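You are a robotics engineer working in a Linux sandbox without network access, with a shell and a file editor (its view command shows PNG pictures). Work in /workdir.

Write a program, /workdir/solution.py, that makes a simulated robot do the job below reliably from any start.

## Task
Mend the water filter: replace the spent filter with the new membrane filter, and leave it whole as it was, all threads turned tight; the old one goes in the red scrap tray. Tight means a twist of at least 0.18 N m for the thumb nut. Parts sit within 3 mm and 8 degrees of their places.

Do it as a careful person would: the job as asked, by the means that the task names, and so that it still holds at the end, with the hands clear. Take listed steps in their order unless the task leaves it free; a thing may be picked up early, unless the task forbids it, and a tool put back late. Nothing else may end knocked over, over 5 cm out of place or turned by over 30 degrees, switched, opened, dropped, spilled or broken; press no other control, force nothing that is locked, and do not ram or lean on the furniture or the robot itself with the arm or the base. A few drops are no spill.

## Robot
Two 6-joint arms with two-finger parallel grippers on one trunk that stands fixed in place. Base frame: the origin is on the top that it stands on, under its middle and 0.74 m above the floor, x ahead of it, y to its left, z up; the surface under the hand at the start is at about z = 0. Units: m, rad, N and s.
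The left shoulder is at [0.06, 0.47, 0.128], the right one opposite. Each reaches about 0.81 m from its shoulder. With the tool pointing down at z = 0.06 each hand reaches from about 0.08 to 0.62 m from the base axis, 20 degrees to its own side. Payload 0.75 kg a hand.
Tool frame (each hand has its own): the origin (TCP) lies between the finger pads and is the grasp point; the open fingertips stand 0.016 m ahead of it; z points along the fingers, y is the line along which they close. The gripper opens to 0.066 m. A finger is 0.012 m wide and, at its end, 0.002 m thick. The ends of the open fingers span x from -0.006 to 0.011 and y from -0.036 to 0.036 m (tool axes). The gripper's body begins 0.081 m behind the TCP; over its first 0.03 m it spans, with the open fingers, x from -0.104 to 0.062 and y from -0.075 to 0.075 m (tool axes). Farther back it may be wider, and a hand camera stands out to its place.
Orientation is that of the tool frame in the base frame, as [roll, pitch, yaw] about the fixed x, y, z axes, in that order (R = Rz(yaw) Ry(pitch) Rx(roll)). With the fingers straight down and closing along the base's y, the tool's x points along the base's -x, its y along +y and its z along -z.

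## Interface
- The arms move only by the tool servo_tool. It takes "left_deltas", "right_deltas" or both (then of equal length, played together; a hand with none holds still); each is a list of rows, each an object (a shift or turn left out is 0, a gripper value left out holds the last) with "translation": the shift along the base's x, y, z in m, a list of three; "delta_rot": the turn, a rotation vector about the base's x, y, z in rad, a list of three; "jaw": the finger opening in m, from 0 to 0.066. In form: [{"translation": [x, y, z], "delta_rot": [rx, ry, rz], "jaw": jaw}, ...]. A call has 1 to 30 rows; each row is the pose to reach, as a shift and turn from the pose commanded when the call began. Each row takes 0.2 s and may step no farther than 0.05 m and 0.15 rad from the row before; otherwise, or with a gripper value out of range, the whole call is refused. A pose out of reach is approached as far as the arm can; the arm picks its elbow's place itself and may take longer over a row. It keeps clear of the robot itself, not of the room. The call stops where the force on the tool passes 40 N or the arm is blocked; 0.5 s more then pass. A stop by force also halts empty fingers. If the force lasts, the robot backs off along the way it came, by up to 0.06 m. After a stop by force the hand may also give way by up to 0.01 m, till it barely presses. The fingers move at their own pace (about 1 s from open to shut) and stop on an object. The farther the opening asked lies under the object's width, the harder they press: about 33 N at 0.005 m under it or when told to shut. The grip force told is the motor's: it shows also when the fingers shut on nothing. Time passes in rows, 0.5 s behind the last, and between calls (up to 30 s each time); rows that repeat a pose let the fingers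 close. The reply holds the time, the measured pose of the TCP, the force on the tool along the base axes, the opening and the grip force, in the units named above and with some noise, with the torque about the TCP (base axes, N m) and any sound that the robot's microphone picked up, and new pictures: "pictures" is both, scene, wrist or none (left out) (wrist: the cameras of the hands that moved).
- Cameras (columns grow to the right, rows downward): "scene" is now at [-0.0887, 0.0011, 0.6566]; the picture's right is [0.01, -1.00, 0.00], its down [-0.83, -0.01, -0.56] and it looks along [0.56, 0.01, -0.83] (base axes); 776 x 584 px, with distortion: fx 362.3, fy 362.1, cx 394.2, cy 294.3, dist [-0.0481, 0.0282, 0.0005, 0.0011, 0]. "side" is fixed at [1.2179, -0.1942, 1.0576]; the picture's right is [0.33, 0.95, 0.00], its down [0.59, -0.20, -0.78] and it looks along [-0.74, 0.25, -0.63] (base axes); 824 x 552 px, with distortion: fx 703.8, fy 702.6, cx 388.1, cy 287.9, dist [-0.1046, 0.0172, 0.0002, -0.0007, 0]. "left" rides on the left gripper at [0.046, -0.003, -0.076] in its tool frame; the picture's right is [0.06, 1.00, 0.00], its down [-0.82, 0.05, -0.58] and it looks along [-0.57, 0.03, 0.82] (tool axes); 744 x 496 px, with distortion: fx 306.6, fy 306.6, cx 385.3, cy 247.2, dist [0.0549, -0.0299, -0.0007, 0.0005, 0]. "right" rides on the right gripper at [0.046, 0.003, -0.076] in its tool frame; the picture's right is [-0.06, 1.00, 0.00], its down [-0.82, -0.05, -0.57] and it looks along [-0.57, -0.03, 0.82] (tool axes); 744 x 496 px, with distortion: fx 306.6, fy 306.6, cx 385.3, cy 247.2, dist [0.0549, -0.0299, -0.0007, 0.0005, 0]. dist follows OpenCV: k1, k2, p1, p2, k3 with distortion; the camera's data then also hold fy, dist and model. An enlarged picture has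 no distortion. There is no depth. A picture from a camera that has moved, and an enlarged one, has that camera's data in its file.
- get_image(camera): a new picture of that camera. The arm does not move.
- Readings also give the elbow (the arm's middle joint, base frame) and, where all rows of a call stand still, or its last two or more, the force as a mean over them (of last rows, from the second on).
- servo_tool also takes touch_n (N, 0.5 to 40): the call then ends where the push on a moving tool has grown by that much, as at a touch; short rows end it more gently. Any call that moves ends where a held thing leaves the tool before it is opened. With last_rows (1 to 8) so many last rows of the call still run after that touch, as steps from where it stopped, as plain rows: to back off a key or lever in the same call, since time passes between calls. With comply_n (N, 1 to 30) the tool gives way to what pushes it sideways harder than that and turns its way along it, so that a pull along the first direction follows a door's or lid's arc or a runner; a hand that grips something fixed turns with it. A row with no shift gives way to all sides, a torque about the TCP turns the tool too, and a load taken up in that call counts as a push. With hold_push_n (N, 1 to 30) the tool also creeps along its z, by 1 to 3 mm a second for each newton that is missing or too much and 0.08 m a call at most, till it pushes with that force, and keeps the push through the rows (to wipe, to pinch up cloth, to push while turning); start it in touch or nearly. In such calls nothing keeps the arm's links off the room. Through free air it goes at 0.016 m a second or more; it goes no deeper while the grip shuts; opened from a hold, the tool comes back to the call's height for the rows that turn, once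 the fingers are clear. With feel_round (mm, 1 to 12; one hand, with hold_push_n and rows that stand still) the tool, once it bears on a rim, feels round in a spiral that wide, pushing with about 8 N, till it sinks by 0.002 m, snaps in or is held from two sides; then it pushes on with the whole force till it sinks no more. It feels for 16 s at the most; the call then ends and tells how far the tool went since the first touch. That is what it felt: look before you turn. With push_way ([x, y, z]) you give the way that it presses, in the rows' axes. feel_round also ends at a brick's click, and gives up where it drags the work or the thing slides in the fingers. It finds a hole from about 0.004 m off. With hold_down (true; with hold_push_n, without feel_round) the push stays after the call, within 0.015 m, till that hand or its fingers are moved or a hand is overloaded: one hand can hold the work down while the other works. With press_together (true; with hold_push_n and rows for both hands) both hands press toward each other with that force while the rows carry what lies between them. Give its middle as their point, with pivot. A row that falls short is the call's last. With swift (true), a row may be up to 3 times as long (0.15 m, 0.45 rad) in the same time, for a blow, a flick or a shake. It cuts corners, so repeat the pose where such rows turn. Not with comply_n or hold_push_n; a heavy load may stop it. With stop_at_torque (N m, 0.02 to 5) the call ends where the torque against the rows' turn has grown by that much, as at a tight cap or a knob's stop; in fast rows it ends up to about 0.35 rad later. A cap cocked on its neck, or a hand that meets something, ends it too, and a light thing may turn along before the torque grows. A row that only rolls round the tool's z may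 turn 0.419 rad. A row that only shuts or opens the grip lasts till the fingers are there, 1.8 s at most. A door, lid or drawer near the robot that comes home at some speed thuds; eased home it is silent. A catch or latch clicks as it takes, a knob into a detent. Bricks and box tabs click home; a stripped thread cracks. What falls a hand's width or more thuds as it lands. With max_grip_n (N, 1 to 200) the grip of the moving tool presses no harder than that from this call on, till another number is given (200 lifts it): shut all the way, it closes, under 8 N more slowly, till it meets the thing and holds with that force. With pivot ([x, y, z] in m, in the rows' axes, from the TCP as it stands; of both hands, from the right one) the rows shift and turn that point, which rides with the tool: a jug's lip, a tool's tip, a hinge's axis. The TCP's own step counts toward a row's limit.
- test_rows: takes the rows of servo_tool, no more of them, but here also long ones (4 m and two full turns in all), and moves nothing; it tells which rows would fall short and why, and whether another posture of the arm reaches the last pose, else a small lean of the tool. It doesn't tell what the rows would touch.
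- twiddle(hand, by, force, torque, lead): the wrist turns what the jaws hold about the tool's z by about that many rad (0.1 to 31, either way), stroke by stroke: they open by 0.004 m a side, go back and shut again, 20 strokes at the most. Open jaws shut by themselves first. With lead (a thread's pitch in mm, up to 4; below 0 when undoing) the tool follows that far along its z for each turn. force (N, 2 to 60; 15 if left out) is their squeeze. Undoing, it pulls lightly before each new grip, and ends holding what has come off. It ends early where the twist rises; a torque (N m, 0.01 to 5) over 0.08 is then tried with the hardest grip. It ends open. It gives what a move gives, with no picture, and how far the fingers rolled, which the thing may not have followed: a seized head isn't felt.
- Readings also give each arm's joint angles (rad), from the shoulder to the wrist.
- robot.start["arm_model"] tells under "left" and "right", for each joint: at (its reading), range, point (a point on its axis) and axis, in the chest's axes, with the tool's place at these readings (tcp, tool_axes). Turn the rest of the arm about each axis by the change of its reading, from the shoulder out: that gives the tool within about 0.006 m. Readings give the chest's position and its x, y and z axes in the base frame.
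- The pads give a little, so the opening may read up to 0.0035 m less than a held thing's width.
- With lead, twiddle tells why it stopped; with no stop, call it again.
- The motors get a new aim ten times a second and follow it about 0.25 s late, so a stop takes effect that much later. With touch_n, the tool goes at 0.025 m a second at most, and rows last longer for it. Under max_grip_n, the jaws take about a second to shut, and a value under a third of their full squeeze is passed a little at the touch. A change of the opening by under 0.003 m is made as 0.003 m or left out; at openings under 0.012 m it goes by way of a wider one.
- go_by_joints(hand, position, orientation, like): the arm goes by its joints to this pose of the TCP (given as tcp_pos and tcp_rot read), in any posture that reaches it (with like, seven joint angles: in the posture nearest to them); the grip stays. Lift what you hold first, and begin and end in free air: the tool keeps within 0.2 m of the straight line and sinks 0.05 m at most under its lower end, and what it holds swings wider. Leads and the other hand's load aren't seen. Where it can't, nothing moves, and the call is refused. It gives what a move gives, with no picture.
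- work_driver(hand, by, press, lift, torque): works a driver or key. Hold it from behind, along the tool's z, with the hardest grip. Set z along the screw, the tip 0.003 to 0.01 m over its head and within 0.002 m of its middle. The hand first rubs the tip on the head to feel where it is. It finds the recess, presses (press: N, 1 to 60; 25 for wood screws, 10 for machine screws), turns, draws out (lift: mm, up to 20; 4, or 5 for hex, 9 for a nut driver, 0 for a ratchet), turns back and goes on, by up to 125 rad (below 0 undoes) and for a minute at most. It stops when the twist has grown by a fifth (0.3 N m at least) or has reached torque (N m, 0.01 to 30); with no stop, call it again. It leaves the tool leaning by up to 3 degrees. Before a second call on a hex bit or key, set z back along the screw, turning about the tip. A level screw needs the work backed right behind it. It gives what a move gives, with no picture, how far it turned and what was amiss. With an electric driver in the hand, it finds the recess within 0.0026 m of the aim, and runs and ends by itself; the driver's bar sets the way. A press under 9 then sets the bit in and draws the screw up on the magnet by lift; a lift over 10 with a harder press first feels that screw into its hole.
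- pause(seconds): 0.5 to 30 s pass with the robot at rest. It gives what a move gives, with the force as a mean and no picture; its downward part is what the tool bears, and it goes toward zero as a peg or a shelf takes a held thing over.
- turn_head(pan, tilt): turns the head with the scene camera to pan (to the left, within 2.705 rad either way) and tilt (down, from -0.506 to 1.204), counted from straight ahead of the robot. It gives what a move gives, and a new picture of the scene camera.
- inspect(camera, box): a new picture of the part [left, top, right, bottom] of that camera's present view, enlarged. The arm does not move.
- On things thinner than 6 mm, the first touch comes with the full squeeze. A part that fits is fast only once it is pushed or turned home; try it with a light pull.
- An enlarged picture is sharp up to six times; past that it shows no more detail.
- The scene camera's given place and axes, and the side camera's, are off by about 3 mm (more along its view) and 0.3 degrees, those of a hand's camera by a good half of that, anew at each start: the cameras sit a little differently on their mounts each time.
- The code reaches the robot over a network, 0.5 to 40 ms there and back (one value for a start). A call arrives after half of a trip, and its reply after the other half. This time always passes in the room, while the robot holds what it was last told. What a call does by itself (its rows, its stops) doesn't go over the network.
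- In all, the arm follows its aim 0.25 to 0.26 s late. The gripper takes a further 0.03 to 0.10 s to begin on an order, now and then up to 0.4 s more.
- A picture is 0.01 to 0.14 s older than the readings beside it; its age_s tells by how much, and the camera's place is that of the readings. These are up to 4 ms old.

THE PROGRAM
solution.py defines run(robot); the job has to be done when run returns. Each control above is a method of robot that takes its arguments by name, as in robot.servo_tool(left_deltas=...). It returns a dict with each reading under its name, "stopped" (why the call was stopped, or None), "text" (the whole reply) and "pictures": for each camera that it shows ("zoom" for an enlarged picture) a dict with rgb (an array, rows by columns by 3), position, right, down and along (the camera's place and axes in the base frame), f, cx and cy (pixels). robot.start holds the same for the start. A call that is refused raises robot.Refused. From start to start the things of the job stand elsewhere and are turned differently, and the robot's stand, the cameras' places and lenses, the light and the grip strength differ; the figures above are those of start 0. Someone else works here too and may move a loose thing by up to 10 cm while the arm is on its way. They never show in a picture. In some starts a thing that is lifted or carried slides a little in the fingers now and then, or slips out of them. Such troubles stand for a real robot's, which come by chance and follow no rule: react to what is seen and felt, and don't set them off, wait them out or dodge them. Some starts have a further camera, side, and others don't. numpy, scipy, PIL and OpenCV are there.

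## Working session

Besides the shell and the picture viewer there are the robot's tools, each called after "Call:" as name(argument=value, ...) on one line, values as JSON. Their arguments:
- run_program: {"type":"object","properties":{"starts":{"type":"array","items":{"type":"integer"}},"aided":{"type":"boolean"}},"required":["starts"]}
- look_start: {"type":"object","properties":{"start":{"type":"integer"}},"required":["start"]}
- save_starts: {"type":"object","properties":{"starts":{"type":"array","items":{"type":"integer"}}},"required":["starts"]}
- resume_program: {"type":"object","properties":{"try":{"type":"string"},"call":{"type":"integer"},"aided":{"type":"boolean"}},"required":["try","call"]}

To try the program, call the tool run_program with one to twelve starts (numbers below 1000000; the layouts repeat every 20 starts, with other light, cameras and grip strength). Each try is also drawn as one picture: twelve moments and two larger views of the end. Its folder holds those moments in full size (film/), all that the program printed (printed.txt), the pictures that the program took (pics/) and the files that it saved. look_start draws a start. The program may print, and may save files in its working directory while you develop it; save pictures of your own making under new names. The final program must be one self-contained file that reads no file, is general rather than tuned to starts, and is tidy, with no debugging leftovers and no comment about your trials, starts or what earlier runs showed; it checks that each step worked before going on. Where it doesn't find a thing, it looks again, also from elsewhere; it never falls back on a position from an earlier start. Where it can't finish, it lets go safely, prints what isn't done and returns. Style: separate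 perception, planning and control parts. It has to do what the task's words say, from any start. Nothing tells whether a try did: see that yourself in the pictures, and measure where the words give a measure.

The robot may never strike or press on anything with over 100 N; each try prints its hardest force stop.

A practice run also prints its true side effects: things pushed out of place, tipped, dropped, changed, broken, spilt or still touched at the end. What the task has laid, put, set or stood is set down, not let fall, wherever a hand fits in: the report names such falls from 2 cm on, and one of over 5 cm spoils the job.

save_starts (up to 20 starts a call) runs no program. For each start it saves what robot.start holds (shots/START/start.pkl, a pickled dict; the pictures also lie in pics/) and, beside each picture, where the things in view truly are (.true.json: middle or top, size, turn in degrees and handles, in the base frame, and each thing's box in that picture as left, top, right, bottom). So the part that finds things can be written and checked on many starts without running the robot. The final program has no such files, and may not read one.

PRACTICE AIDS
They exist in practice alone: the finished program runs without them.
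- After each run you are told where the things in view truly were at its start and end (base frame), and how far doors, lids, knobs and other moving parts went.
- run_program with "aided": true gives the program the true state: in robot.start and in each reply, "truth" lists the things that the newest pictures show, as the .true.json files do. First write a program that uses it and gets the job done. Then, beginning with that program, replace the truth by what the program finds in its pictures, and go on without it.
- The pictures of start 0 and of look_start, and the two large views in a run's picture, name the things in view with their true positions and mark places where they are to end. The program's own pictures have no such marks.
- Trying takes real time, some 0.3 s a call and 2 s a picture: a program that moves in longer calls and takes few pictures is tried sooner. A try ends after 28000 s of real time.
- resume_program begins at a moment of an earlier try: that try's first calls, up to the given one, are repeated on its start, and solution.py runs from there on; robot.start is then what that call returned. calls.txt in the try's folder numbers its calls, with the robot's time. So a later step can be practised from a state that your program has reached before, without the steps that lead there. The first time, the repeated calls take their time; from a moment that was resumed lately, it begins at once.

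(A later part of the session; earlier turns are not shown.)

View /workdir/v/a.png

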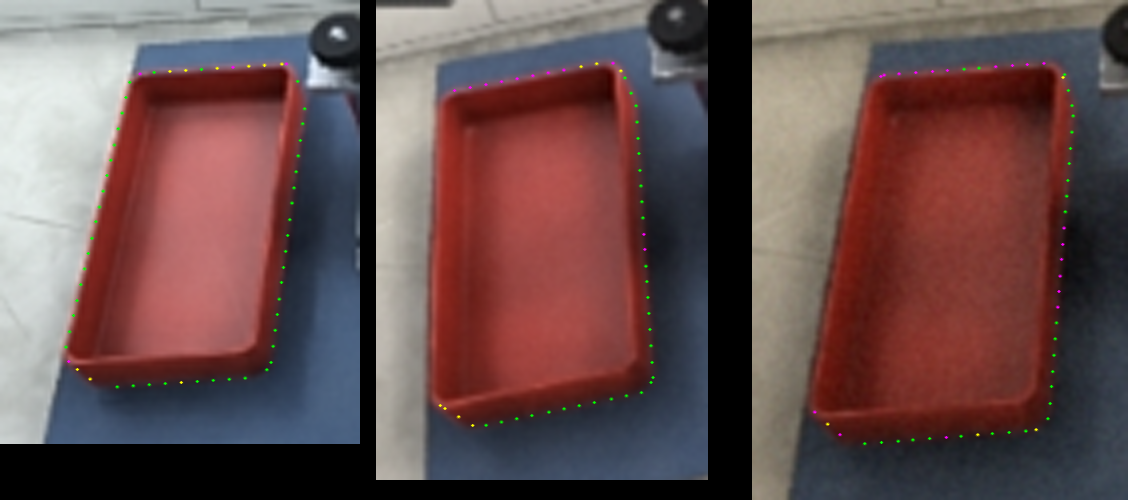

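```bash
cd /workdir; ls; cat build.sh; wc -l src/*.py solution.py; diff solution.py v/final_v11.py && echo same; diff -r src src_v11 && echo srcsame
```

```text
H.py
__pycache__
ba.py
build.sh
cal1.py
ck
dev.py
f1.py
f2.py
fl1.py
fl2.py
fl3.py
fl4.py
kin0.py
mc.py
mc2.py
mc3.py
mc4.py
mc5.py
mc6.py
mc7.py
mock.py
mont.py
pd1.py
pd2.py
pics
plot.py
relook.py
rl2.py
runs
shots
sl.py
solution.py
src
src_old
src_v1
src_v10
src_v11
src_v2
src_v3
src_v4
src_v5
src_v6
src_v7
src_v8
src_v9
start0
t1.py
t10.py
t11.py
t12.py
t13.py
t14.py
t15.py
t16.py
t17.py
t18.py
t19.py
t2.py
t20.py
t21.py
t22.py
t23.py
t24.py
t25.py
t26.py
t27.py
t28.py
t3.py
t30.py
t31.py
t32.py
t33.py
t34.py
t4.py
t40.py
t41.py
t42.py
t43.py
t44.py
t45.py
t46.py
t47.py
t48.py
t49.py
t5.py
t50.py
t51.py
t52.py
t53.py
t54.py
t55.py
t56.py
t57.py
t6.py
t60.py
t61.py
t62.py
t63.py
t64.py
t65.py
t66.py
t67.py
t7.py
t70.py
t71.py
t72.py
t73.py
t74.py
t75.py
t76.py
t8.py
t9.py
v
wb1.py
wb2.py
wb3.py
wb4.py
#!/bin/bash
# build.sh dev [until] | final
cd /workdir/src; cat a_geom.py b_kit.py c_vision.py d_scene.py e_arm.py f_plan.py g_hand.py h_job.py > ../solution.py
if [ "$1" = dev ]; then cat z_dev.py $3 >> ../solution.py; printf "def run(robot): dev_run(robot,${2:-99})\n" >> ../solution.py; else cat i_run.py >> ../solution.py; fi
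python3 -m py_compile ../solution.py
   255 src/a_geom.py
   128 src/b_kit.py
   360 src/c_vision.py
   362 src/d_scene.py
   344 src/e_arm.py
   245 src/f_plan.py
   342 src/g_hand.py
   413 src/h_job.py
    11 src/i_run.py
    34 src/x_exp.py
     5 src/y_turn.py
   101 src/z_dev.py
  2460 solution.py
  5060 total
same
srcsame
```

```bash
cd /workdir; cat src/a_geom.py src/b_kit.py src/c_vision.py
```

```text
"""Mends the water filter: takes the pipe links, the thumb nuts and the clamp bar off, puts the spent
filter in the scrap tray, sets the new one in, and builds everything up again with the nuts tight.

Perception fits models of the kit to the edges in the pictures. Planning picks grips, free ways and
places to put parts down. Control steers the soft arms by what the hand cameras show. The job, at the
end of the file, strings the steps together, checks each one and takes it up again after a trouble.
"""

import collections
import copy
import itertools

import cv2
import numpy as np
from scipy.optimize import linear_sum_assignment
from scipy.spatial import ConvexHull
from scipy.spatial.transform import Rotation

# ======================================================================================
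# Geometry: poses are 4 x 4 matrices, lengths are metres, angles radians
# ======================================================================================

MM = 0.001
DEG = np.pi / 180
EX, EY, EZ = np.eye(3)


def turn(vector):
    return cv2.Rodrigues(np.asarray(vector, float).reshape(3, 1))[0]


def turn_vector(matrix):
    return Rotation.from_matrix(matrix).as_rotvec()


def pose(position=(0, 0, 0), rotation=None):
    result = np.eye(4)
    result[:3, 3] = position
    if rotation is not None:
        result[:3, :3] = rotation
    return result


def inverse(p):
    return pose(-p[:3, :3].T @ p[:3, 3], p[:3, :3].T)


def tidied(p):
    """The pose with rounding errors taken out of its rotation."""
    rotation = p[:3, :3]
    return pose(p[:3, 3], rotation @ (3 * np.eye(3) - rotation.T @ rotation) / 2)


def apply(p, points):
    return np.asarray(points, float) @ p[:3, :3].T + p[:3, 3]


def shifted(p, shift):
    return pose(p[:3, 3] + shift, p[:3, :3])


def nudged(p, step):
    """The pose after a shift (step[:3]) and a turn about its origin (step[3:]), in outer axes."""
    return pose(p[:3, 3] + step[:3], turn(step[3:]) @ p[:3, :3])


def difference(goal, p):
    """The step for which nudged(p, step) is the goal."""
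    return np.r_[goal[:3, 3] - p[:3, 3], turn_vector(goal[:3, :3] @ p[:3, :3].T)]


def norm(vectors):
    return np.sqrt(np.sum(np.square(vectors), axis=-1))


def unit(vectors):
    return vectors / np.maximum(norm(vectors), 1e-12)[..., None]


def angle_between(a, b):
    return float(np.arccos(np.clip(unit(a) @ unit(b), -1, 1)))


def wrapped(angle):
    return (angle + np.pi) % (2 * np.pi) - np.pi


def yaw_of(p):
    return float(np.arctan2(p[1, 0] - p[0, 1], p[0, 0] + p[1, 1]))


def upright(position, yaw=0.0):
    return pose(position, turn(EZ * yaw))


def raised(p, height):
    return shifted(p, EZ * height)


def grid(*axes):
    return np.stack(np.meshgrid(*axes), -1).reshape(-1, len(axes))


# ======================================================================================
# Solids: they give points along their edges, can be hit by rays, and tell their distance
# ======================================================================================

EDGE_STEP = 1.0 * MM


def line_samples(a, b):
    count = max(2, int(norm(b - a) / EDGE_STEP))
    along = (np.arange(count) + 0.5)[:, None] / count
    return a + along * (b - a), np.tile((b - a) / count, (count, 1))


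def join_samples(samples):
    if not samples:
        return np.zeros((0, 3)), np.zeros((0, 3))
    return np.vstack([s[0] for s in samples]), np.vstack([s[1] for s in samples])


class Hull:
    """The convex hull of some corners. Without 'traced' it only hides what is behind it."""

    label = None

    def __init__(self, corners, material, traced=True):
        self.corners = np.array(corners, float)
        self.material = material
        hull = ConvexHull(self.corners)
        self.faces = hull.simplices
        self.planes = np.unique(np.round(hull.equations, 8), axis=0)
        self.middle = (self.corners.min(0) + self.corners.max(0)) / 2
        self.radius = norm(self.corners - self.middle).max()
        creases = set()
        for face, others in enumerate(hull.neighbors if traced else []):
            for other in others:
                if hull.equations[face, :3] @ hull.equations[other, :3] < 0.999:
                    creases.add(tuple(sorted(set(hull.simplices[face]) & set(hull.simplices[other]))))
        self.creases = join_samples([line_samples(*self.corners[list(c)]) for c in sorted(creases)])

    def edges(self, eye):
        return self.creases

    def hit(self, eye, rays):
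        slope = self.planes[:, :3] @ rays.T
        gap = -(self.planes[:, :3] @ eye + self.planes[:, 3])[:, None]
        reach = gap / np.where(np.abs(slope) < 1e-12, 1e-12, slope)
        enter = np.where(slope < 0, reach, -np.inf).max(0)
        leave = np.where(slope >= 0, reach, np.inf).min(0)
        return np.where((enter < leave) & (enter > 0), enter, np.inf)

    def distance(self, points):
        return (points @ self.planes[:, :3].T + self.planes[:, 3]).max(-1)

    def skin(self, step=0.01):
        """Points on the surface, about a step apart."""
        points = []
        for a, b, c in self.corners[self.faces]:
            count = int(np.ceil(max(norm(a - b), norm(b - c), norm(c - a)) / step))
            u, v = grid(*[np.linspace(0, 1, count + 1)] * 2).T
            points.append((a + np.outer(u, b - a) + np.outer(v, c - a))[u + v < 1.001])
        points = np.vstack(points)
        return np.vstack([self.corners, points[np.unique(np.round(points / step), axis=0, return_index=True)[1]]])


def block(size_x, size_y, low, high, material, at=(0, 0), traced=True):
    corners = [(at[0] + sx * size_x / 2, at[1] + sy * size_y / 2, z)
               for sx in (-1, 1) for sy in (-1, 1) for z in (low, high)]
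    return Hull(corners, material, traced)


class Round:
    """A solid of revolution about the z axis of its frame, given by (radius, height) pairs.
    Between the two heights of 'label' it may have any colour."""

    def __init__(self, profile, material, frame=None, traced=True, label=None):
        self.profile = np.array(profile, float)
        self.material, self.label = material, label
        self.frame = np.eye(4) if frame is None else frame
        self.back = inverse(self.frame)
        self.traced = traced
        low, high = self.profile[0, 1], self.profile[-1, 1]
        self.middle = apply(self.frame, [0, 0, (low + high) / 2])
        self.radius = np.hypot(self.profile[:, 0].max(), (high - low) / 2)
        self.bands = [(r0, z0, z1, (r1 - r0) / (z1 - z0))
                      for (r0, z0), (r1, z1) in zip(self.profile, self.profile[1:]) if z1 > z0]
        rims = []
        for radius, z in self.profile if traced else []:
            count = max(40, int(2 * np.pi * radius / EDGE_STEP))
            angles = np.arange(count) * 2 * np.pi / count
            cos, sin = radius * np.cos(angles), radius * np.sin(angles)
            rims.append((np.c_[cos, sin, np.full(count, z)], np.c_[-sin, cos, 0 * cos] * 2 * np.pi / count))
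        self.rims = join_samples(rims)

    def edges(self, eye):
        x, y, z = apply(self.back, eye)
        samples = [self.rims]
        for r0, z0, z1, slope in self.bands if self.traced else []:
            ratio = (r0 + slope * (z - z0)) / max(np.hypot(x, y), 1e-9)
            for side in (-1, 1) if abs(ratio) < 1 else ():
                angle = np.arctan2(y, x) + side * np.arccos(ratio)
                out = np.array([np.cos(angle), np.sin(angle), 0])
                samples.append(line_samples(r0 * out + z0 * EZ, (r0 + slope * (z1 - z0)) * out + z1 * EZ))
        points, steps = join_samples(samples)
        return apply(self.frame, points), steps @ self.frame[:3, :3].T

    def hit(self, eye, rays):
        ex, ey, ez = apply(self.back, eye)
        dx, dy, dz = (rays @ self.frame[:3, :3]).T
        dz = np.where(np.abs(dz) < 1e-9, 1e-9, dz)
        best = np.full(len(rays), np.inf)
        for r0, z0, z1, slope in self.bands:
            level = r0 + slope * (ez - z0)
            a = dx * dx + dy * dy - (slope * dz) ** 2
            a = np.where(np.abs(a) < 1e-12, 1e-12, a)
            b = ex * dx + ey * dy - level * slope * dz
            square = b * b - a * (ex * ex + ey * ey - level * level)
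            reach = (-b - np.sqrt(np.maximum(square, 0))) / a
            z = ez + reach * dz
            best = np.where((square > 0) & (z >= z0) & (z <= z1) & (reach > 0) & (reach < best), reach, best)
            for z, radius in ((z0, r0), (z1, r0 + slope * (z1 - z0))):
                reach = (z - ez) / dz
                inside = (ex + reach * dx) ** 2 + (ey + reach * dy) ** 2 <= radius * radius
                best = np.where(inside & (reach > 0) & (reach < best), reach, best)
        return best

    def distance(self, points):
        x, y, z = apply(self.back, points).T
        aside = np.hypot(x, y) - self.profile[:, 0].max()
        beyond = np.maximum(self.profile[0, 1] - z, z - self.profile[-1, 1])
        return np.where((aside > 0) & (beyond > 0), np.hypot(aside, beyond), np.maximum(aside, beyond))

    def skin(self, step=0.01):
        radius, low, high = self.profile[:, 0].max(), self.profile[0, 1], self.profile[-1, 1]
        angle, z = grid(np.arange(12) * np.pi / 6, np.linspace(low, high, 2 + int((high - low) / step))).T
        return apply(self.frame, np.c_[radius * np.cos(angle), radius * np.sin(angle), z])


class Body:
    """Solids that move as one."""

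    def __init__(self, name, solids, place=None):
        self.name = name
        self.solids = solids
        self.place = np.eye(4) if place is None else place

    def distance(self, points):
        local = apply(inverse(self.place), points)
        return np.min([solid.distance(local) for solid in self.solids], axis=0)

    def skin(self, step=0.01):
        return np.vstack([solid.skin(step) for solid in self.solids])

# ======================================================================================
# The kit and the fingers: what they look like. The rack's frame has its y along the row
# of filters and z = 0 on the table; a part's frame is at the middle of its underside
# ======================================================================================

# name: redness, blueness, their spreads, least and greatest brightness (see colour_features)
MATERIALS = {
    "unknown": (0.0, 0.0, 9.0, 9.0, 0.0, 9.0),
    "hidden": (0.0, 0.0, 9.0, 9.0, 0.0, 9.0),
    "table": (0.04, -0.10, 0.09, 0.14, 4.7, 5.6),
    "mat": (-0.23, 0.25, 0.12, 0.12, 4.0, 5.25),
    "base": (-0.10, 0.05, 0.08, 0.08, 4.1, 5.2),
    "steel": (0.0, 0.03, 0.09, 0.09, 4.2, 5.6),
    "screw": (0.0, 0.0, 0.10, 0.11, 3.8, 5.6),
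    "black": (0.0, 0.02, 0.14, 0.14, 2.5, 4.3),
    "white": (0.0, -0.01, 0.07, 0.08, 5.1, 5.6),
    "seal": (-0.6, 0.5, 0.35, 0.25, 4.5, 5.5),
    "blue": (-0.6, 0.5, 0.35, 0.25, 4.4, 5.5),
    "green": (-0.75, -0.45, 0.35, 0.2, 4.1, 5.3),
    "brown": (0.45, -0.55, 0.18, 0.3, 3.9, 5.2),
    "stained": (0.09, -0.07, 0.09, 0.10, 4.4, 5.5),
    "yellow": (0.13, -0.95, 0.12, 0.42, 4.7, 5.6),
    "cork": (0.35, -0.45, 0.16, 0.22, 4.3, 5.4),
    "red": (1.05, -0.05, 0.35, 0.18, 4.3, 5.5),
}
MATERIAL = {name: number for number, name in enumerate(MATERIALS)}
MATERIAL_TABLE = np.array(list(MATERIALS.values()), np.float32)
# The redness and blueness of the table and of the mat in plain light, and the least brightness of each
PLAIN_COLOURS = (((0.013, -0.063), 4.85), ((-0.173, 0.178), 4.2))
SPENT, FRESH = "brown", "yellow"
FITTED_COLOURS = ("white", "blue", SPENT, "green")

MAT_SIZE, MAT_TOP = np.array([0.3058, 0.6756]), 0.009
RING_Y, RING_RADIUS, RING_TOP = -0.2602, 0.030, 0.0227
PITCH, STUD_Y, STUD_TOP, BASE_TOP = 0.063, 0.150, 0.176, 0.0422
FOOT_Z, FILTER_RADIUS, FILTER_SHOULDER, FILTER_HEIGHT, NIPPLE_RADIUS = 0.023, 0.024, 0.125, 0.149, 0.008
LABEL_HEIGHTS, LABEL_HALF_ANGLE = (0.040, 0.100), 79 * DEG
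BAR_Z, BAR_SIZE = 0.1482, (0.0371, 0.3355, 0.009)
NUT_Z, NUT_RADIUS, NUT_HEIGHT, THREAD_Z, THREAD_LEAD = 0.1572, 0.0147, 0.017, 0.165, 0.00125
LINK_Z, PIPE_Z, PIPE_RADIUS = 0.158, 0.0256, 0.0075
TRAY_SIZE, TRAY_FLOOR = (0.1996, 0.104, 0.035), 0.004
SLOT_YS = PITCH * np.array([1.5, 0.5, -0.5, -1.5])


def board_solids():
    return [block(*MAT_SIZE + 0.08, -0.01, 0, "table", traced=False),
            block(*MAT_SIZE + 0.004, 0, MAT_TOP - 0.0002, "table", traced=False),
            block(*MAT_SIZE, MAT_TOP - 0.0002, MAT_TOP, "mat"),
            Round([(RING_RADIUS, MAT_TOP), (RING_RADIUS, RING_TOP)], "cork", pose((0, RING_Y, 0)))]


def mast_foot_solids():
    return [Round([(0.062, 0), (0.062, 0.04)], "hidden", pose((0.02, 0, 0)), False)]


def rack_solids():
    solids = [block(0.0913, 0.3438, MAT_TOP, 0.0110, "hidden", traced=False),
              block(0.0913, 0.3438, 0.0110, 0.0112, "steel"),
              block(0.083, 0.335, 0.0112, BASE_TOP, "base", traced=False)]
    return solids + [Round([(0.007, BASE_TOP), (0.007, BAR_Z)], "steel", pose((0, y, 0))) for y in (-STUD_Y, STUD_Y)]


def stud_solids():
    length = STUD_TOP - BAR_Z
    return [Round([(0.004, 0), (0.004, length - MM), (0.003, length)], "screw")]


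def filter_solids(colour):
    radius, top, nipple = FILTER_RADIUS, FILTER_SHOULDER, NIPPLE_RADIUS
    return [Round([(radius - 0.0042, 0), (radius, 0.0042), (radius, BASE_TOP - FOOT_Z), (radius, top - 0.0042),
                   (radius - 0.0042, top)], colour, label=LABEL_HEIGHTS),
            Round([(nipple, top), (nipple, FILTER_HEIGHT - 0.0027), (nipple - 0.0015, FILTER_HEIGHT)],
                  "stained" if colour == SPENT else "white")]


def bar_solids():
    top = BAR_SIZE[2]
    holes = [(y, 0.0092) for y in SLOT_YS] + [(-STUD_Y, 0.0052), (STUD_Y, 0.0052)]
    return [block(*BAR_SIZE[:2], 0, top, "steel")] + [
        Round([(radius, top), (radius, top + 0.0001)], "unknown", pose((0, y, 0))) for y, radius in holes]


def nut_solids():
    return [Round([(0.0070, 0), (0.0070, 0.003)], "black", traced=False),
            Round([(0.0135, 0.003), (NUT_RADIUS, 0.0055), (NUT_RADIUS, 0.0160), (0.0139, NUT_HEIGHT)], "black")]


def link_solids():
    solids = [Round([(PIPE_RADIUS, -PITCH / 2), (PIPE_RADIUS, PITCH / 2)], "white",
                    pose((0, 0, PIPE_Z), turn(EX * np.pi / 2)))]
    for y in (-PITCH / 2, PITCH / 2):
        solids.append(Round([(0.0125, 0.0046), (0.0125, 0.031), (0.0097, 0.034)], "white", pose((0, y, 0))))
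        solids.append(Round([(0.01245, 0), (0.01245, 0.0046)], "seal", pose((0, y, 0))))
    return solids


def tray_solids():
    length, width, height = TRAY_SIZE
    return [Hull([(sx * (length / 2 - a - taper), sy * (width / 2 - b - taper), z) for sx in (-1, 1) for sy in (-1, 1)
                  for a, b in ((0.006, 0), (0, 0.006)) for z, taper in ((0, 0.002), (height, 0))], "red")]


BLADE = np.array([(8.7, 0.2, 16.7), (-1.4, -0.1, 15.95), (-22.3, 5.65, -42.2), (15.6, 17.7, -19.9)]) * MM


def on_both_fingers(corners, opening, material, traced=False):
    return [Hull((corners + (0, opening / 2, 0)) * (1, side, 1), material, traced) for side in (-1, 1)]
< truncated lines 363-468 >
...ones(3))
    seen = apply(inverse(view.place), grid(np.arange(0.05, 0.6, 0.004), np.arange(-0.45, 0.45, 0.004), [0]))
    pixels = view.project(seen)
    colours = view.colours(pixels[view.contains(pixels) & (seen[:, 2] > 0.4 * norm(seen))])
    features = colour_features(colours[colours.max(axis=1) < 250])
    edges = np.linspace(-0.3, 0.3, 151)
    tints = (edges[1:] + edges[:-1]) / 2
    support = np.exp(-0.5 * np.add.outer(tints ** 2, tints ** 2) / 0.12 ** 2)
    for usual, darkest in PLAIN_COLOURS:
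        counts = np.histogram2d(*(features[features[:, 2] > darkest, :2] - usual).T, [edges, edges])[0]
        support *= cv2.GaussianBlur(counts, (0, 0), 6) + 0.01
    red, blue = tints[list(np.unravel_index(np.argmax(support), support.shape))]
    return np.exp(-1.07 * np.array([red, 0, blue], np.float32))


def likeness(features, material):
    """From 0 to 1: how well colours suit a material (an index, or one index for each colour)."""
    red, blue, red_spread, blue_spread, darkest, brightest = np.moveaxis(MATERIAL_TABLE[material], -1, 0)
    outside = np.maximum(np.maximum(darkest - features[..., 2], features[..., 2] - brightest), 0)
    return np.exp(-0.5 * (((features[..., 0] - red) / red_spread) ** 2
                          + ((features[..., 1] - blue) / blue_spread) ** 2 + (outside / 0.18) ** 2))


def cast(view, bodies, rays):
    """For each ray: the distance to the first solid, its material and the number of its body."""
    depth = np.full(len(rays), np.inf)
    material = np.full(len(rays), MATERIAL["unknown"])
    owner = np.full(len(rays), -1)
    for number, body in enumerate(bodies):
        camera = inverse(body.place) @ view.place
        eye, local = camera[:3, 3], rays @ camera[:3, :3].T
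        for solid in body.solids:
            offset = solid.middle - eye
            near = np.flatnonzero(offset @ offset - np.maximum(local @ offset, 0) ** 2 <= solid.radius ** 2)
            if len(near):
                reach = solid.hit(eye, local[near])
                closer = reach < depth[near]
                near = near[closer]
                depth[near], material[near], owner[near] = reach[closer], MATERIAL[solid.material], number
                if solid.label:
                    height = eye[2] + depth[near] * local[near, 2]
                    material[near[(height > solid.label[0]) & (height < solid.label[1])]] = MATERIAL["unknown"]
    return depth, material, owner


class Outline:
    """The points of the bodies' edges (or of 'only' some) that a view shows between two materials."""

    def __init__(self, view, bodies, spacing=4.0, only=None):
        points, steps, owners, solids = [], [], [], []
        for number, body in enumerate(bodies):
            eye = apply(inverse(body.place), view.place[:3, 3])
            for index, solid in enumerate(body.solids if only is None or body in only else []):
                local, step = solid.edges(eye)
                points.append(local)
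                steps.append(step)
                owners.append(np.full(len(local), number))
                solids.append(np.full(len(local), index))
        self.view, self.bodies = view, bodies
        self.points, self.owner, self.solid = np.vstack(points), np.concatenate(owners), np.concatenate(solids)
        seen = self.in_camera()
        pixels = view.project(seen)
        along = view.project(self.in_camera(self.points + np.vstack(steps))) - pixels
        length = norm(along) * (view.contains(pixels) & (seen[:, 2] > 0.4 * norm(seen)))
        keep = np.flatnonzero(np.diff(np.floor(np.cumsum(length) / spacing), prepend=0) > 0)
        normal = unit(along[keep]) @ np.array([[0, 1], [-1, 0]])
        probes = pixels[keep, None] + normal[:, None] * np.array([-2.4, -0.6, 0, 0.6, 2.4])[:, None]
        depth, material, _ = (a.reshape(-1, 5) for a in cast(view, bodies, view.rays(probes.reshape(-1, 2))))
        clear = ((depth[:, 2] > norm(seen[keep]) - 0.6 * MM) & (material[:, 1] != material[:, 3])
                 & (material[:, 0] == material[:, 1]) & (material[:, 3] == material[:, 4])
                 & np.all(material != MATERIAL["hidden"], axis=1))
        self.index = keep = keep[clear]
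        self.points, self.owner, self.solid = self.points[keep], self.owner[keep], self.solid[keep]
        self.pixels, self.normal, self.sides = pixels[keep], normal[clear], material[clear][:, [0, 4]]

    def in_camera(self, points=None):
        points = self.points if points is None else points
        frames = np.array([inverse(self.view.place) @ body.place for body in self.bodies])[self.owner]
        return np.einsum("nij,nj->ni", frames[:, :3, :3], points) + frames[:, :3, 3]

    def offsets(self):
        """How far each point has moved along its normal since the outline was made, in pixels."""
        return np.sum((self.view.project(self.in_camera()) - self.pixels) * self.normal, axis=1)

    def search(self, reach, keep=3):
        """Finds the likeliest steps of colour across each edge, within so many pixels."""
        pad = 5
        half = int(2 * reach) + pad
        across = np.arange(-half, half + 1) * 0.5
        line = self.pixels[:, None] + self.normal[:, None] * across[:, None]
        aside = self.normal[:, None, ::-1] * (1, -1)
        profile = sum(self.view.colours(line + k * aside) for k in (-1, 0, 1)) / 3
        slope = norm(profile[:, pad + 1:-pad + 3] + profile[:, pad:-pad + 2]
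                     - profile[:, pad - 2:-pad] - profile[:, pad - 3:-pad - 1]) / 2
        before, middle, after = slope[:, :-2], slope[:, 1:-1], slope[:, 2:]
        features = self.view.features(profile)
        suits = (np.sqrt(likeness(features[:, 1:-2 * pad + 1], self.sides[:, :1]) + 0.002)
                 * np.sqrt(likeness(features[:, 2 * pad - 1:-1], self.sides[:, 1:]) + 0.002))
        score = suits * middle ** 2 / (middle ** 2 + 18 ** 2)
        score *= (middle >= before) & (middle > after) & self.view.contains(line[:, pad:-pad], 1)
        where = across[pad:-pad] + 0.25 * (before - after) / np.minimum(before - 2 * middle + after, -1e-6)
        best = np.argsort(-score, axis=1)[:, :keep]
        self.found, self.score = np.take_along_axis(where, best, 1), np.take_along_axis(score, best, 1)

    def match(self, blur):
        """For each point the miss to its likeliest step, in pixels, and how sure that is (0 to 1)."""
        miss = self.found - self.offsets()[:, None]
        weight = self.score / (1 + (miss / (2 * blur)) ** 2) ** 2
        best = np.argmax(weight, axis=1)[:, None]
        return np.take_along_axis(miss, best, 1)[:, 0], np.take_along_axis(weight, best, 1)[:, 0]

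    def gradients(self):
        """The points in the world, and the change of their offsets with a shift of them."""
        seen = self.in_camera()
        base = self.view.project(seen)
        slopes = [np.sum((self.view.project(seen + 1e-5 * axis) - base) * self.normal, axis=1) / 1e-5
                  for axis in np.eye(3)]
        return apply(self.view.place, seen), np.array(slopes).T @ self.view.place[:3, :3].T


class Freedom:
    """Views and bodies that may move as one, about a frame. 'spread' is how far, along and about its axes:
    six deviations, or the root of their covariance. Steps are counted in spreads."""

    def __init__(self, members, frame, spread):
        self.members = members
        self.frame = frame.copy()
        self.spread = np.diag(spread) if np.ndim(spread) == 1 else spread
        self.moved = np.zeros(6)
        self.cover = self.spread @ self.spread.T

    def move(self, step):
        shift, spin = np.split(self.spread @ step, 2)
        after = tidied(self.frame @ pose(shift, turn(spin)))
        for member in self.members:
            member.place = tidied(after @ inverse(self.frame) @ member.place)
        self.frame = after
        self.moved += step

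    def columns(self, outline, points, slopes):
        sign = np.array([body in self.members for body in outline.bodies], float)[outline.owner]
        sign -= outline.view in self.members
        axes = self.frame[:3, :3]
        return sign[:, None] * np.c_[slopes @ axes, np.cross(points - self.frame[:3, 3], slopes) @ axes] @ self.spread


class Layout:
    """Where some views and bodies are, so that they can be put back there."""

    def __init__(self, things):
        self.places = [(thing, thing.place) for thing in things]

    def restore(self):
        for thing, place in self.places:
            thing.place = place


def sweep(view, bodies, freedom, reach, only=None):
    """Tries many steps within a freedom's spread at once, and makes the one that meets most edges."""
    outline = Outline(view, bodies, 4.0, only)
    if len(outline.points):
        outline.search(reach, keep=4)
        steps = np.random.default_rng(0).normal(size=(1500, 6)) * np.linspace(0, 1.3, 1500)[:, None]
        offsets = steps @ freedom.columns(outline, *outline.gradients()).T
        met = outline.score / (1 + ((outline.found - offsets[..., None]) / (1 + reach / 12)) ** 2)
        freedom.move(steps[np.argmax(met.max(axis=2).sum(axis=1))])


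def fit(sights, freedoms, reaches=(12, 4), only=None):
    """Moves the freedoms till the outlines lie on the edges of the pictures; sights are (view, bodies)."""
    outlines = []
    for reach in reaches:
        outlines = [Outline(view, bodies, 4.0 if reach < 6 else 6.0, only) for view, bodies in sights]
        outlines = [outline for outline in outlines if len(outline.points)]
        for outline in outlines:
            outline.search(reach)
        for blur in np.geomspace(reach / 2, max(reach / 10, 0.4), 6):
            matrix, pull = np.eye(6 * len(freedoms)), -np.concatenate([freedom.moved for freedom in freedoms])
            for outline in outlines:
                miss, weight = outline.match(blur)
                points, slopes = outline.gradients()
                rows = np.hstack([freedom.columns(outline, points, slopes) for freedom in freedoms])
                weighted = rows.T * weight / (3 * blur) ** 2
                matrix += weighted @ rows
                pull += weighted @ miss
            cover = np.linalg.inv(matrix)
            for number, freedom in enumerate(freedoms):
                own = slice(6 * number, 6 * number + 6)
                freedom.move(cover[own] @ pull)
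                freedom.cover = freedom.spread @ cover[own, own] @ freedom.spread.T
    return outlines


def on_edges(outlines, bodies):
    """For each point of the bodies' outlines, whether it lies on a fitting edge."""
    hits = [np.zeros(0, bool)]
    for outline in outlines:
        miss, weight = outline.match(0.8)
        mine = np.array([body in bodies for body in outline.bodies])[outline.owner]
        hits.append(((np.abs(miss) < 1.2) & (weight > 0.1))[mine])
    return np.concatenate(hits)


def agreement(outlines, bodies):
    """The share of the bodies' outline that lies on fitting edges, and the number of such points."""
    hits = on_edges(outlines, bodies)
    return (float(hits.mean()) if len(hits) else 0.0), int(hits.sum())


def coarse_turn(view, bodies, reach):
    """The view's place, turned by up to so many radians till the colours lie where the bodies put them."""
    rays = view.rays(grid(np.arange(6, view.size[0], 12.0), np.arange(6, view.size[1], 12.0)))
    _, material, _ = cast(view, bodies, rays)
    known = material > MATERIAL["hidden"]
    rays, material = rays[known], material[known]
    small = cv2.resize(view.rgb, None, fx=0.25, fy=0.25, interpolation=cv2.INTER_AREA)
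    features = view.features(small)
    maps = np.array([likeness(features, m) for m in range(len(MATERIALS))])
    maps = (maps + 0.03) / (maps.mean(axis=(1, 2), keepdims=True) + 0.03)
    maps = np.log(maps) * (likeness(features, MATERIAL["black"]) < 0.5)
    maps = np.pad(maps, ((0, 0), (1, 1), (1, 1)))
    best, span = np.zeros(3), reach
    while span > 0.25 * DEG:
        steps = np.linspace(-span, span, 7)
        trials = best + grid(steps, steps, steps)
        cells = view.project(rays @ Rotation.from_rotvec(trials).as_matrix()) / 4 + 1.125
        columns = np.clip(cells[..., 0].astype(int), 0, maps.shape[2] - 1)
        rows = np.clip(cells[..., 1].astype(int), 0, maps.shape[1] - 1)
        best, span = trials[np.argmax(maps[material, rows, columns].sum(axis=1))], span * 0.4
    return view.place @ pose(rotation=turn(best))


def unlike_table(features, material):
    """From 0 to 1: how well colours stand out as a material's from the pale table, as this picture shows that."""
    told = MATERIAL_TABLE[MATERIAL["table"], :2]
    pale = np.minimum(3 * likeness(features, MATERIAL["table"]), 1)
    table = np.median(features[pale > 0.9, :2], axis=0) if np.mean(pale > 0.9) > 0.15 else told
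    way = MATERIAL_TABLE[material, :2] - told
    return 1 - pale * np.clip(1.3 - 2 * (features[..., :2] - table) @ way / (way @ way), 0, 1)


class Evidence:
    """Where a picture shows a material that the known bodies do not account for."""

    CELL = 3

    def __init__(self, view, bodies, material):
        small = cv2.resize(view.rgb, tuple(view.size // self.CELL), interpolation=cv2.INTER_AREA)
        self.view, self.scale = view, view.size / small.shape[1::-1]
        cells = grid(np.arange(small.shape[1]), np.arange(small.shape[0]))
        depth, known, _ = cast(view, bodies, view.rays((cells + 0.5) * self.scale - 0.5))
        self.depth, known = depth.reshape(small.shape[:2]), known.reshape(small.shape[:2])
        features, sought = view.features(small), MATERIAL[material]
        self.wanted = np.minimum(3 * likeness(features, sought), 1) * unlike_table(features, sought)
        self.odds = self.wanted - likeness(features, known) * (known > MATERIAL["table"]) * self.wanted

    def score(self, points, normals, size):
        """How well sets of surface points (the last two axes) lie in a patch of that material, about so large."""
        facing = np.sum((self.view.place[:3, 3] - points) * normals, axis=-1) > 0
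        seen = apply(inverse(self.view.place), points)
        pixels = self.view.project(seen)
        window = int(3 * size / np.median(norm(seen)) * self.view.focal[0] / self.CELL) + 3
        odds = self.odds - 0.7 * cv2.blur(self.wanted, (window, window))
        column, row = np.moveaxis(np.clip(pixels / self.scale, 0, np.array(odds.shape[::-1]) - 1).astype(int), -1, 0)
        shown = self.view.contains(pixels) & (seen[..., 2] > 0) & (self.depth[row, column] > norm(seen) - 8 * MM)
        return np.sum(odds[row, column] * shown * facing, axis=-1) / (1 + np.sum(facing, axis=-1))


def shown_colours(view, bodies, points):
    """The colour features at points of the bodies' surfaces, and which of them the view shows."""
    seen = apply(inverse(view.place), points)
    pixels = view.project(seen)
    shown = view.contains(pixels) & (seen[:, 2] > 0) & (cast(view, bodies, unit(seen))[0] > norm(seen) - 2 * MM)
    return view.features(view.colours(pixels)), shown
```

```bash
cd /workdir; sed -n 100,128p src/b_kit.py; sed -n 1,90p src/c_vision.py
```

```text
                  for a, b in ((0.006, 0), (0, 0.006)) for z, taper in ((0, 0.002), (height, 0))], "red")]


BLADE = np.array([(8.7, 0.2, 16.7), (-1.4, -0.1, 15.95), (-22.3, 5.65, -42.2), (15.6, 17.7, -19.9)]) * MM


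def on_both_fingers(corners, opening, material, traced=False):
    return [Hull((corners + (0, opening / 2, 0)) * (1, side, 1), material, traced) for side in (-1, 1)]


def finger_solids(opening, traced=False):
    """The fingers as the hand's camera sees them, in the tool's frame; only the blades have a known outline."""
    back = np.array([(8, 3, 9), (-1, 2, 10), (19, 7, -27), (19, 60, -27), (24, 7, -81), (24, 60, -81),
                     (-24, 7, -42), (-30, 7, -81), (-30, 60, -81)]) * MM
    return (on_both_fingers(BLADE, opening, "black" if traced else "hidden", traced)
            + on_both_fingers(back[2:] if traced else back, opening, "hidden"))


def finger_bulk(opening):
    """The room that the fingers need."""
    corners = np.vstack([BLADE, grid([-0.030, 0.024], [0, 0.042], [-0.081]), grid([-0.003, 0.010], [0.003], [0.016])])
    return on_both_fingers(corners, opening, "hidden")


def gripper_solids():
    """The gripper's body and its camera, in the tool's frame."""
    return [block(0.166, 0.150, -0.20, -0.081, "hidden", (-0.021, 0), False),
            block(0.055, 0.050, -0.10, -0.064, "hidden", (0.055, 0), False)]


# ======================================================================================
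# Perception: pictures, and fitting the solids' outlines to them
# ======================================================================================

class View:
    """A picture with its lens and its white balance. Points and rays are in the camera's frame."""

    def __init__(self, picture, gains):
        self.rgb = np.ascontiguousarray(picture["rgb"]).astype(np.float32)
        self.gains = gains
        self.size = np.array(self.rgb.shape[1::-1])
        self.focal = np.array([picture["f"], picture.get("fy") or picture["f"]], float)
        self.centre = np.array([picture["cx"], picture["cy"]], float) - 0.5
        self.bend = np.array(picture["dist"], float) if picture.get("dist") is not None else np.zeros(5)
        axes = np.array([picture["right"], picture["down"], picture["along"]], float).T
        self.told = pose(picture["position"], Rotation.from_matrix(axes).as_matrix())
        self.place = self.told.copy()

    def distorted(self, flat):
        k1, k2, p1, p2, k3 = self.bend
        x, y = flat[..., 0], flat[..., 1]
        r2 = np.minimum(x * x + y * y, 2.6)
        radial = 1 + r2 * (k1 + r2 * (k2 + r2 * k3))
        return np.stack([x * radial + 2 * p1 * x * y + p2 * (r2 + 2 * x * x),
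                         y * radial + p1 * (r2 + 2 * y * y) + 2 * p2 * x * y], axis=-1)

    def project(self, points):
        flat = points[..., :2] / np.maximum(points[..., 2:], 1e-4)
        return self.distorted(flat) * self.focal + self.centre

    def rays(self, pixels):
        bent = (np.asarray(pixels, float) - self.centre) / self.focal
        flat = bent
        for _ in range(6 if self.bend.any() else 0):
            flat = flat + bent - self.distorted(flat)
        return unit(np.concatenate([flat, np.ones_like(flat[..., :1])], axis=-1))

    def pixels_of(self, world_points):
        return self.project(apply(inverse(self.place), world_points))

    def contains(self, pixels, margin=3):
        return np.all((pixels > margin) & (pixels < self.size - 1 - margin), axis=-1)

    def colours(self, pixels):
        count = pixels.size // 2
        sheet = np.resize(np.asarray(pixels, np.float32), (count // 512 + 1, 512, 2))
        found = cv2.remap(self.rgb, sheet, None, cv2.INTER_LINEAR, borderMode=cv2.BORDER_REPLICATE)
        return found.reshape(-1, 3)[:count].reshape(pixels.shape[:-1] + (3,))

    def features(self, colours):
        """The features of some of the picture's colours, without its cast; what is overexposed stays white."""
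        return colour_features(np.minimum(colours * self.gains, 255 * self.gains.min()))


class Camera:
    def __init__(self, robot, name):
        self.robot, self.name = robot, name
        first = robot.start["pictures"][name]
        self.gains = white_balance(first)
        self.first_place = View(first, self.gains).told

    def picture(self):
        return View(self.robot.get_image(camera=self.name)["pictures"][self.name], self.gains)

    def turned(self, pan, tilt):
        """Turns the head that bears this camera, balances its colours anew and gives its picture."""
        picture = self.robot.turn_head(pan=pan, tilt=tilt)["pictures"][self.name]
        self.gains = white_balance(picture)
        return View(picture, self.gains)

    def enlarged(self, box):
        return View(self.robot.inspect(camera=self.name, box=box)["pictures"]["zoom"], self.gains)


def colour_features(rgb):
    """Redness, blueness and brightness, all on a log scale."""
    logs = np.log(np.asarray(rgb, np.float32) + 12)
    return np.stack([logs[..., 0] - logs[..., 1], logs[..., 2] - logs[..., 1], logs.max(-1)], axis=-1)


def white_balance(picture):
    """The gains that take a camera's colour cast out, by what a picture shows of the table before the robot.
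    The cast is the tint that suits both the table's colour and the mat's."""
    view = View(picture, np.ones(3))
    seen = apply(inverse(view.place), grid(np.arange(0.05, 0.6, 0.004), np.arange(-0.45, 0.45, 0.004), [0]))
    pixels = view.project(seen)
    colours = view.colours(pixels[view.contains(pixels) & (seen[:, 2] > 0.4 * norm(seen))])
    features = colour_features(colours[colours.max(axis=1) < 250])
    edges = np.linspace(-0.3, 0.3, 151)
```

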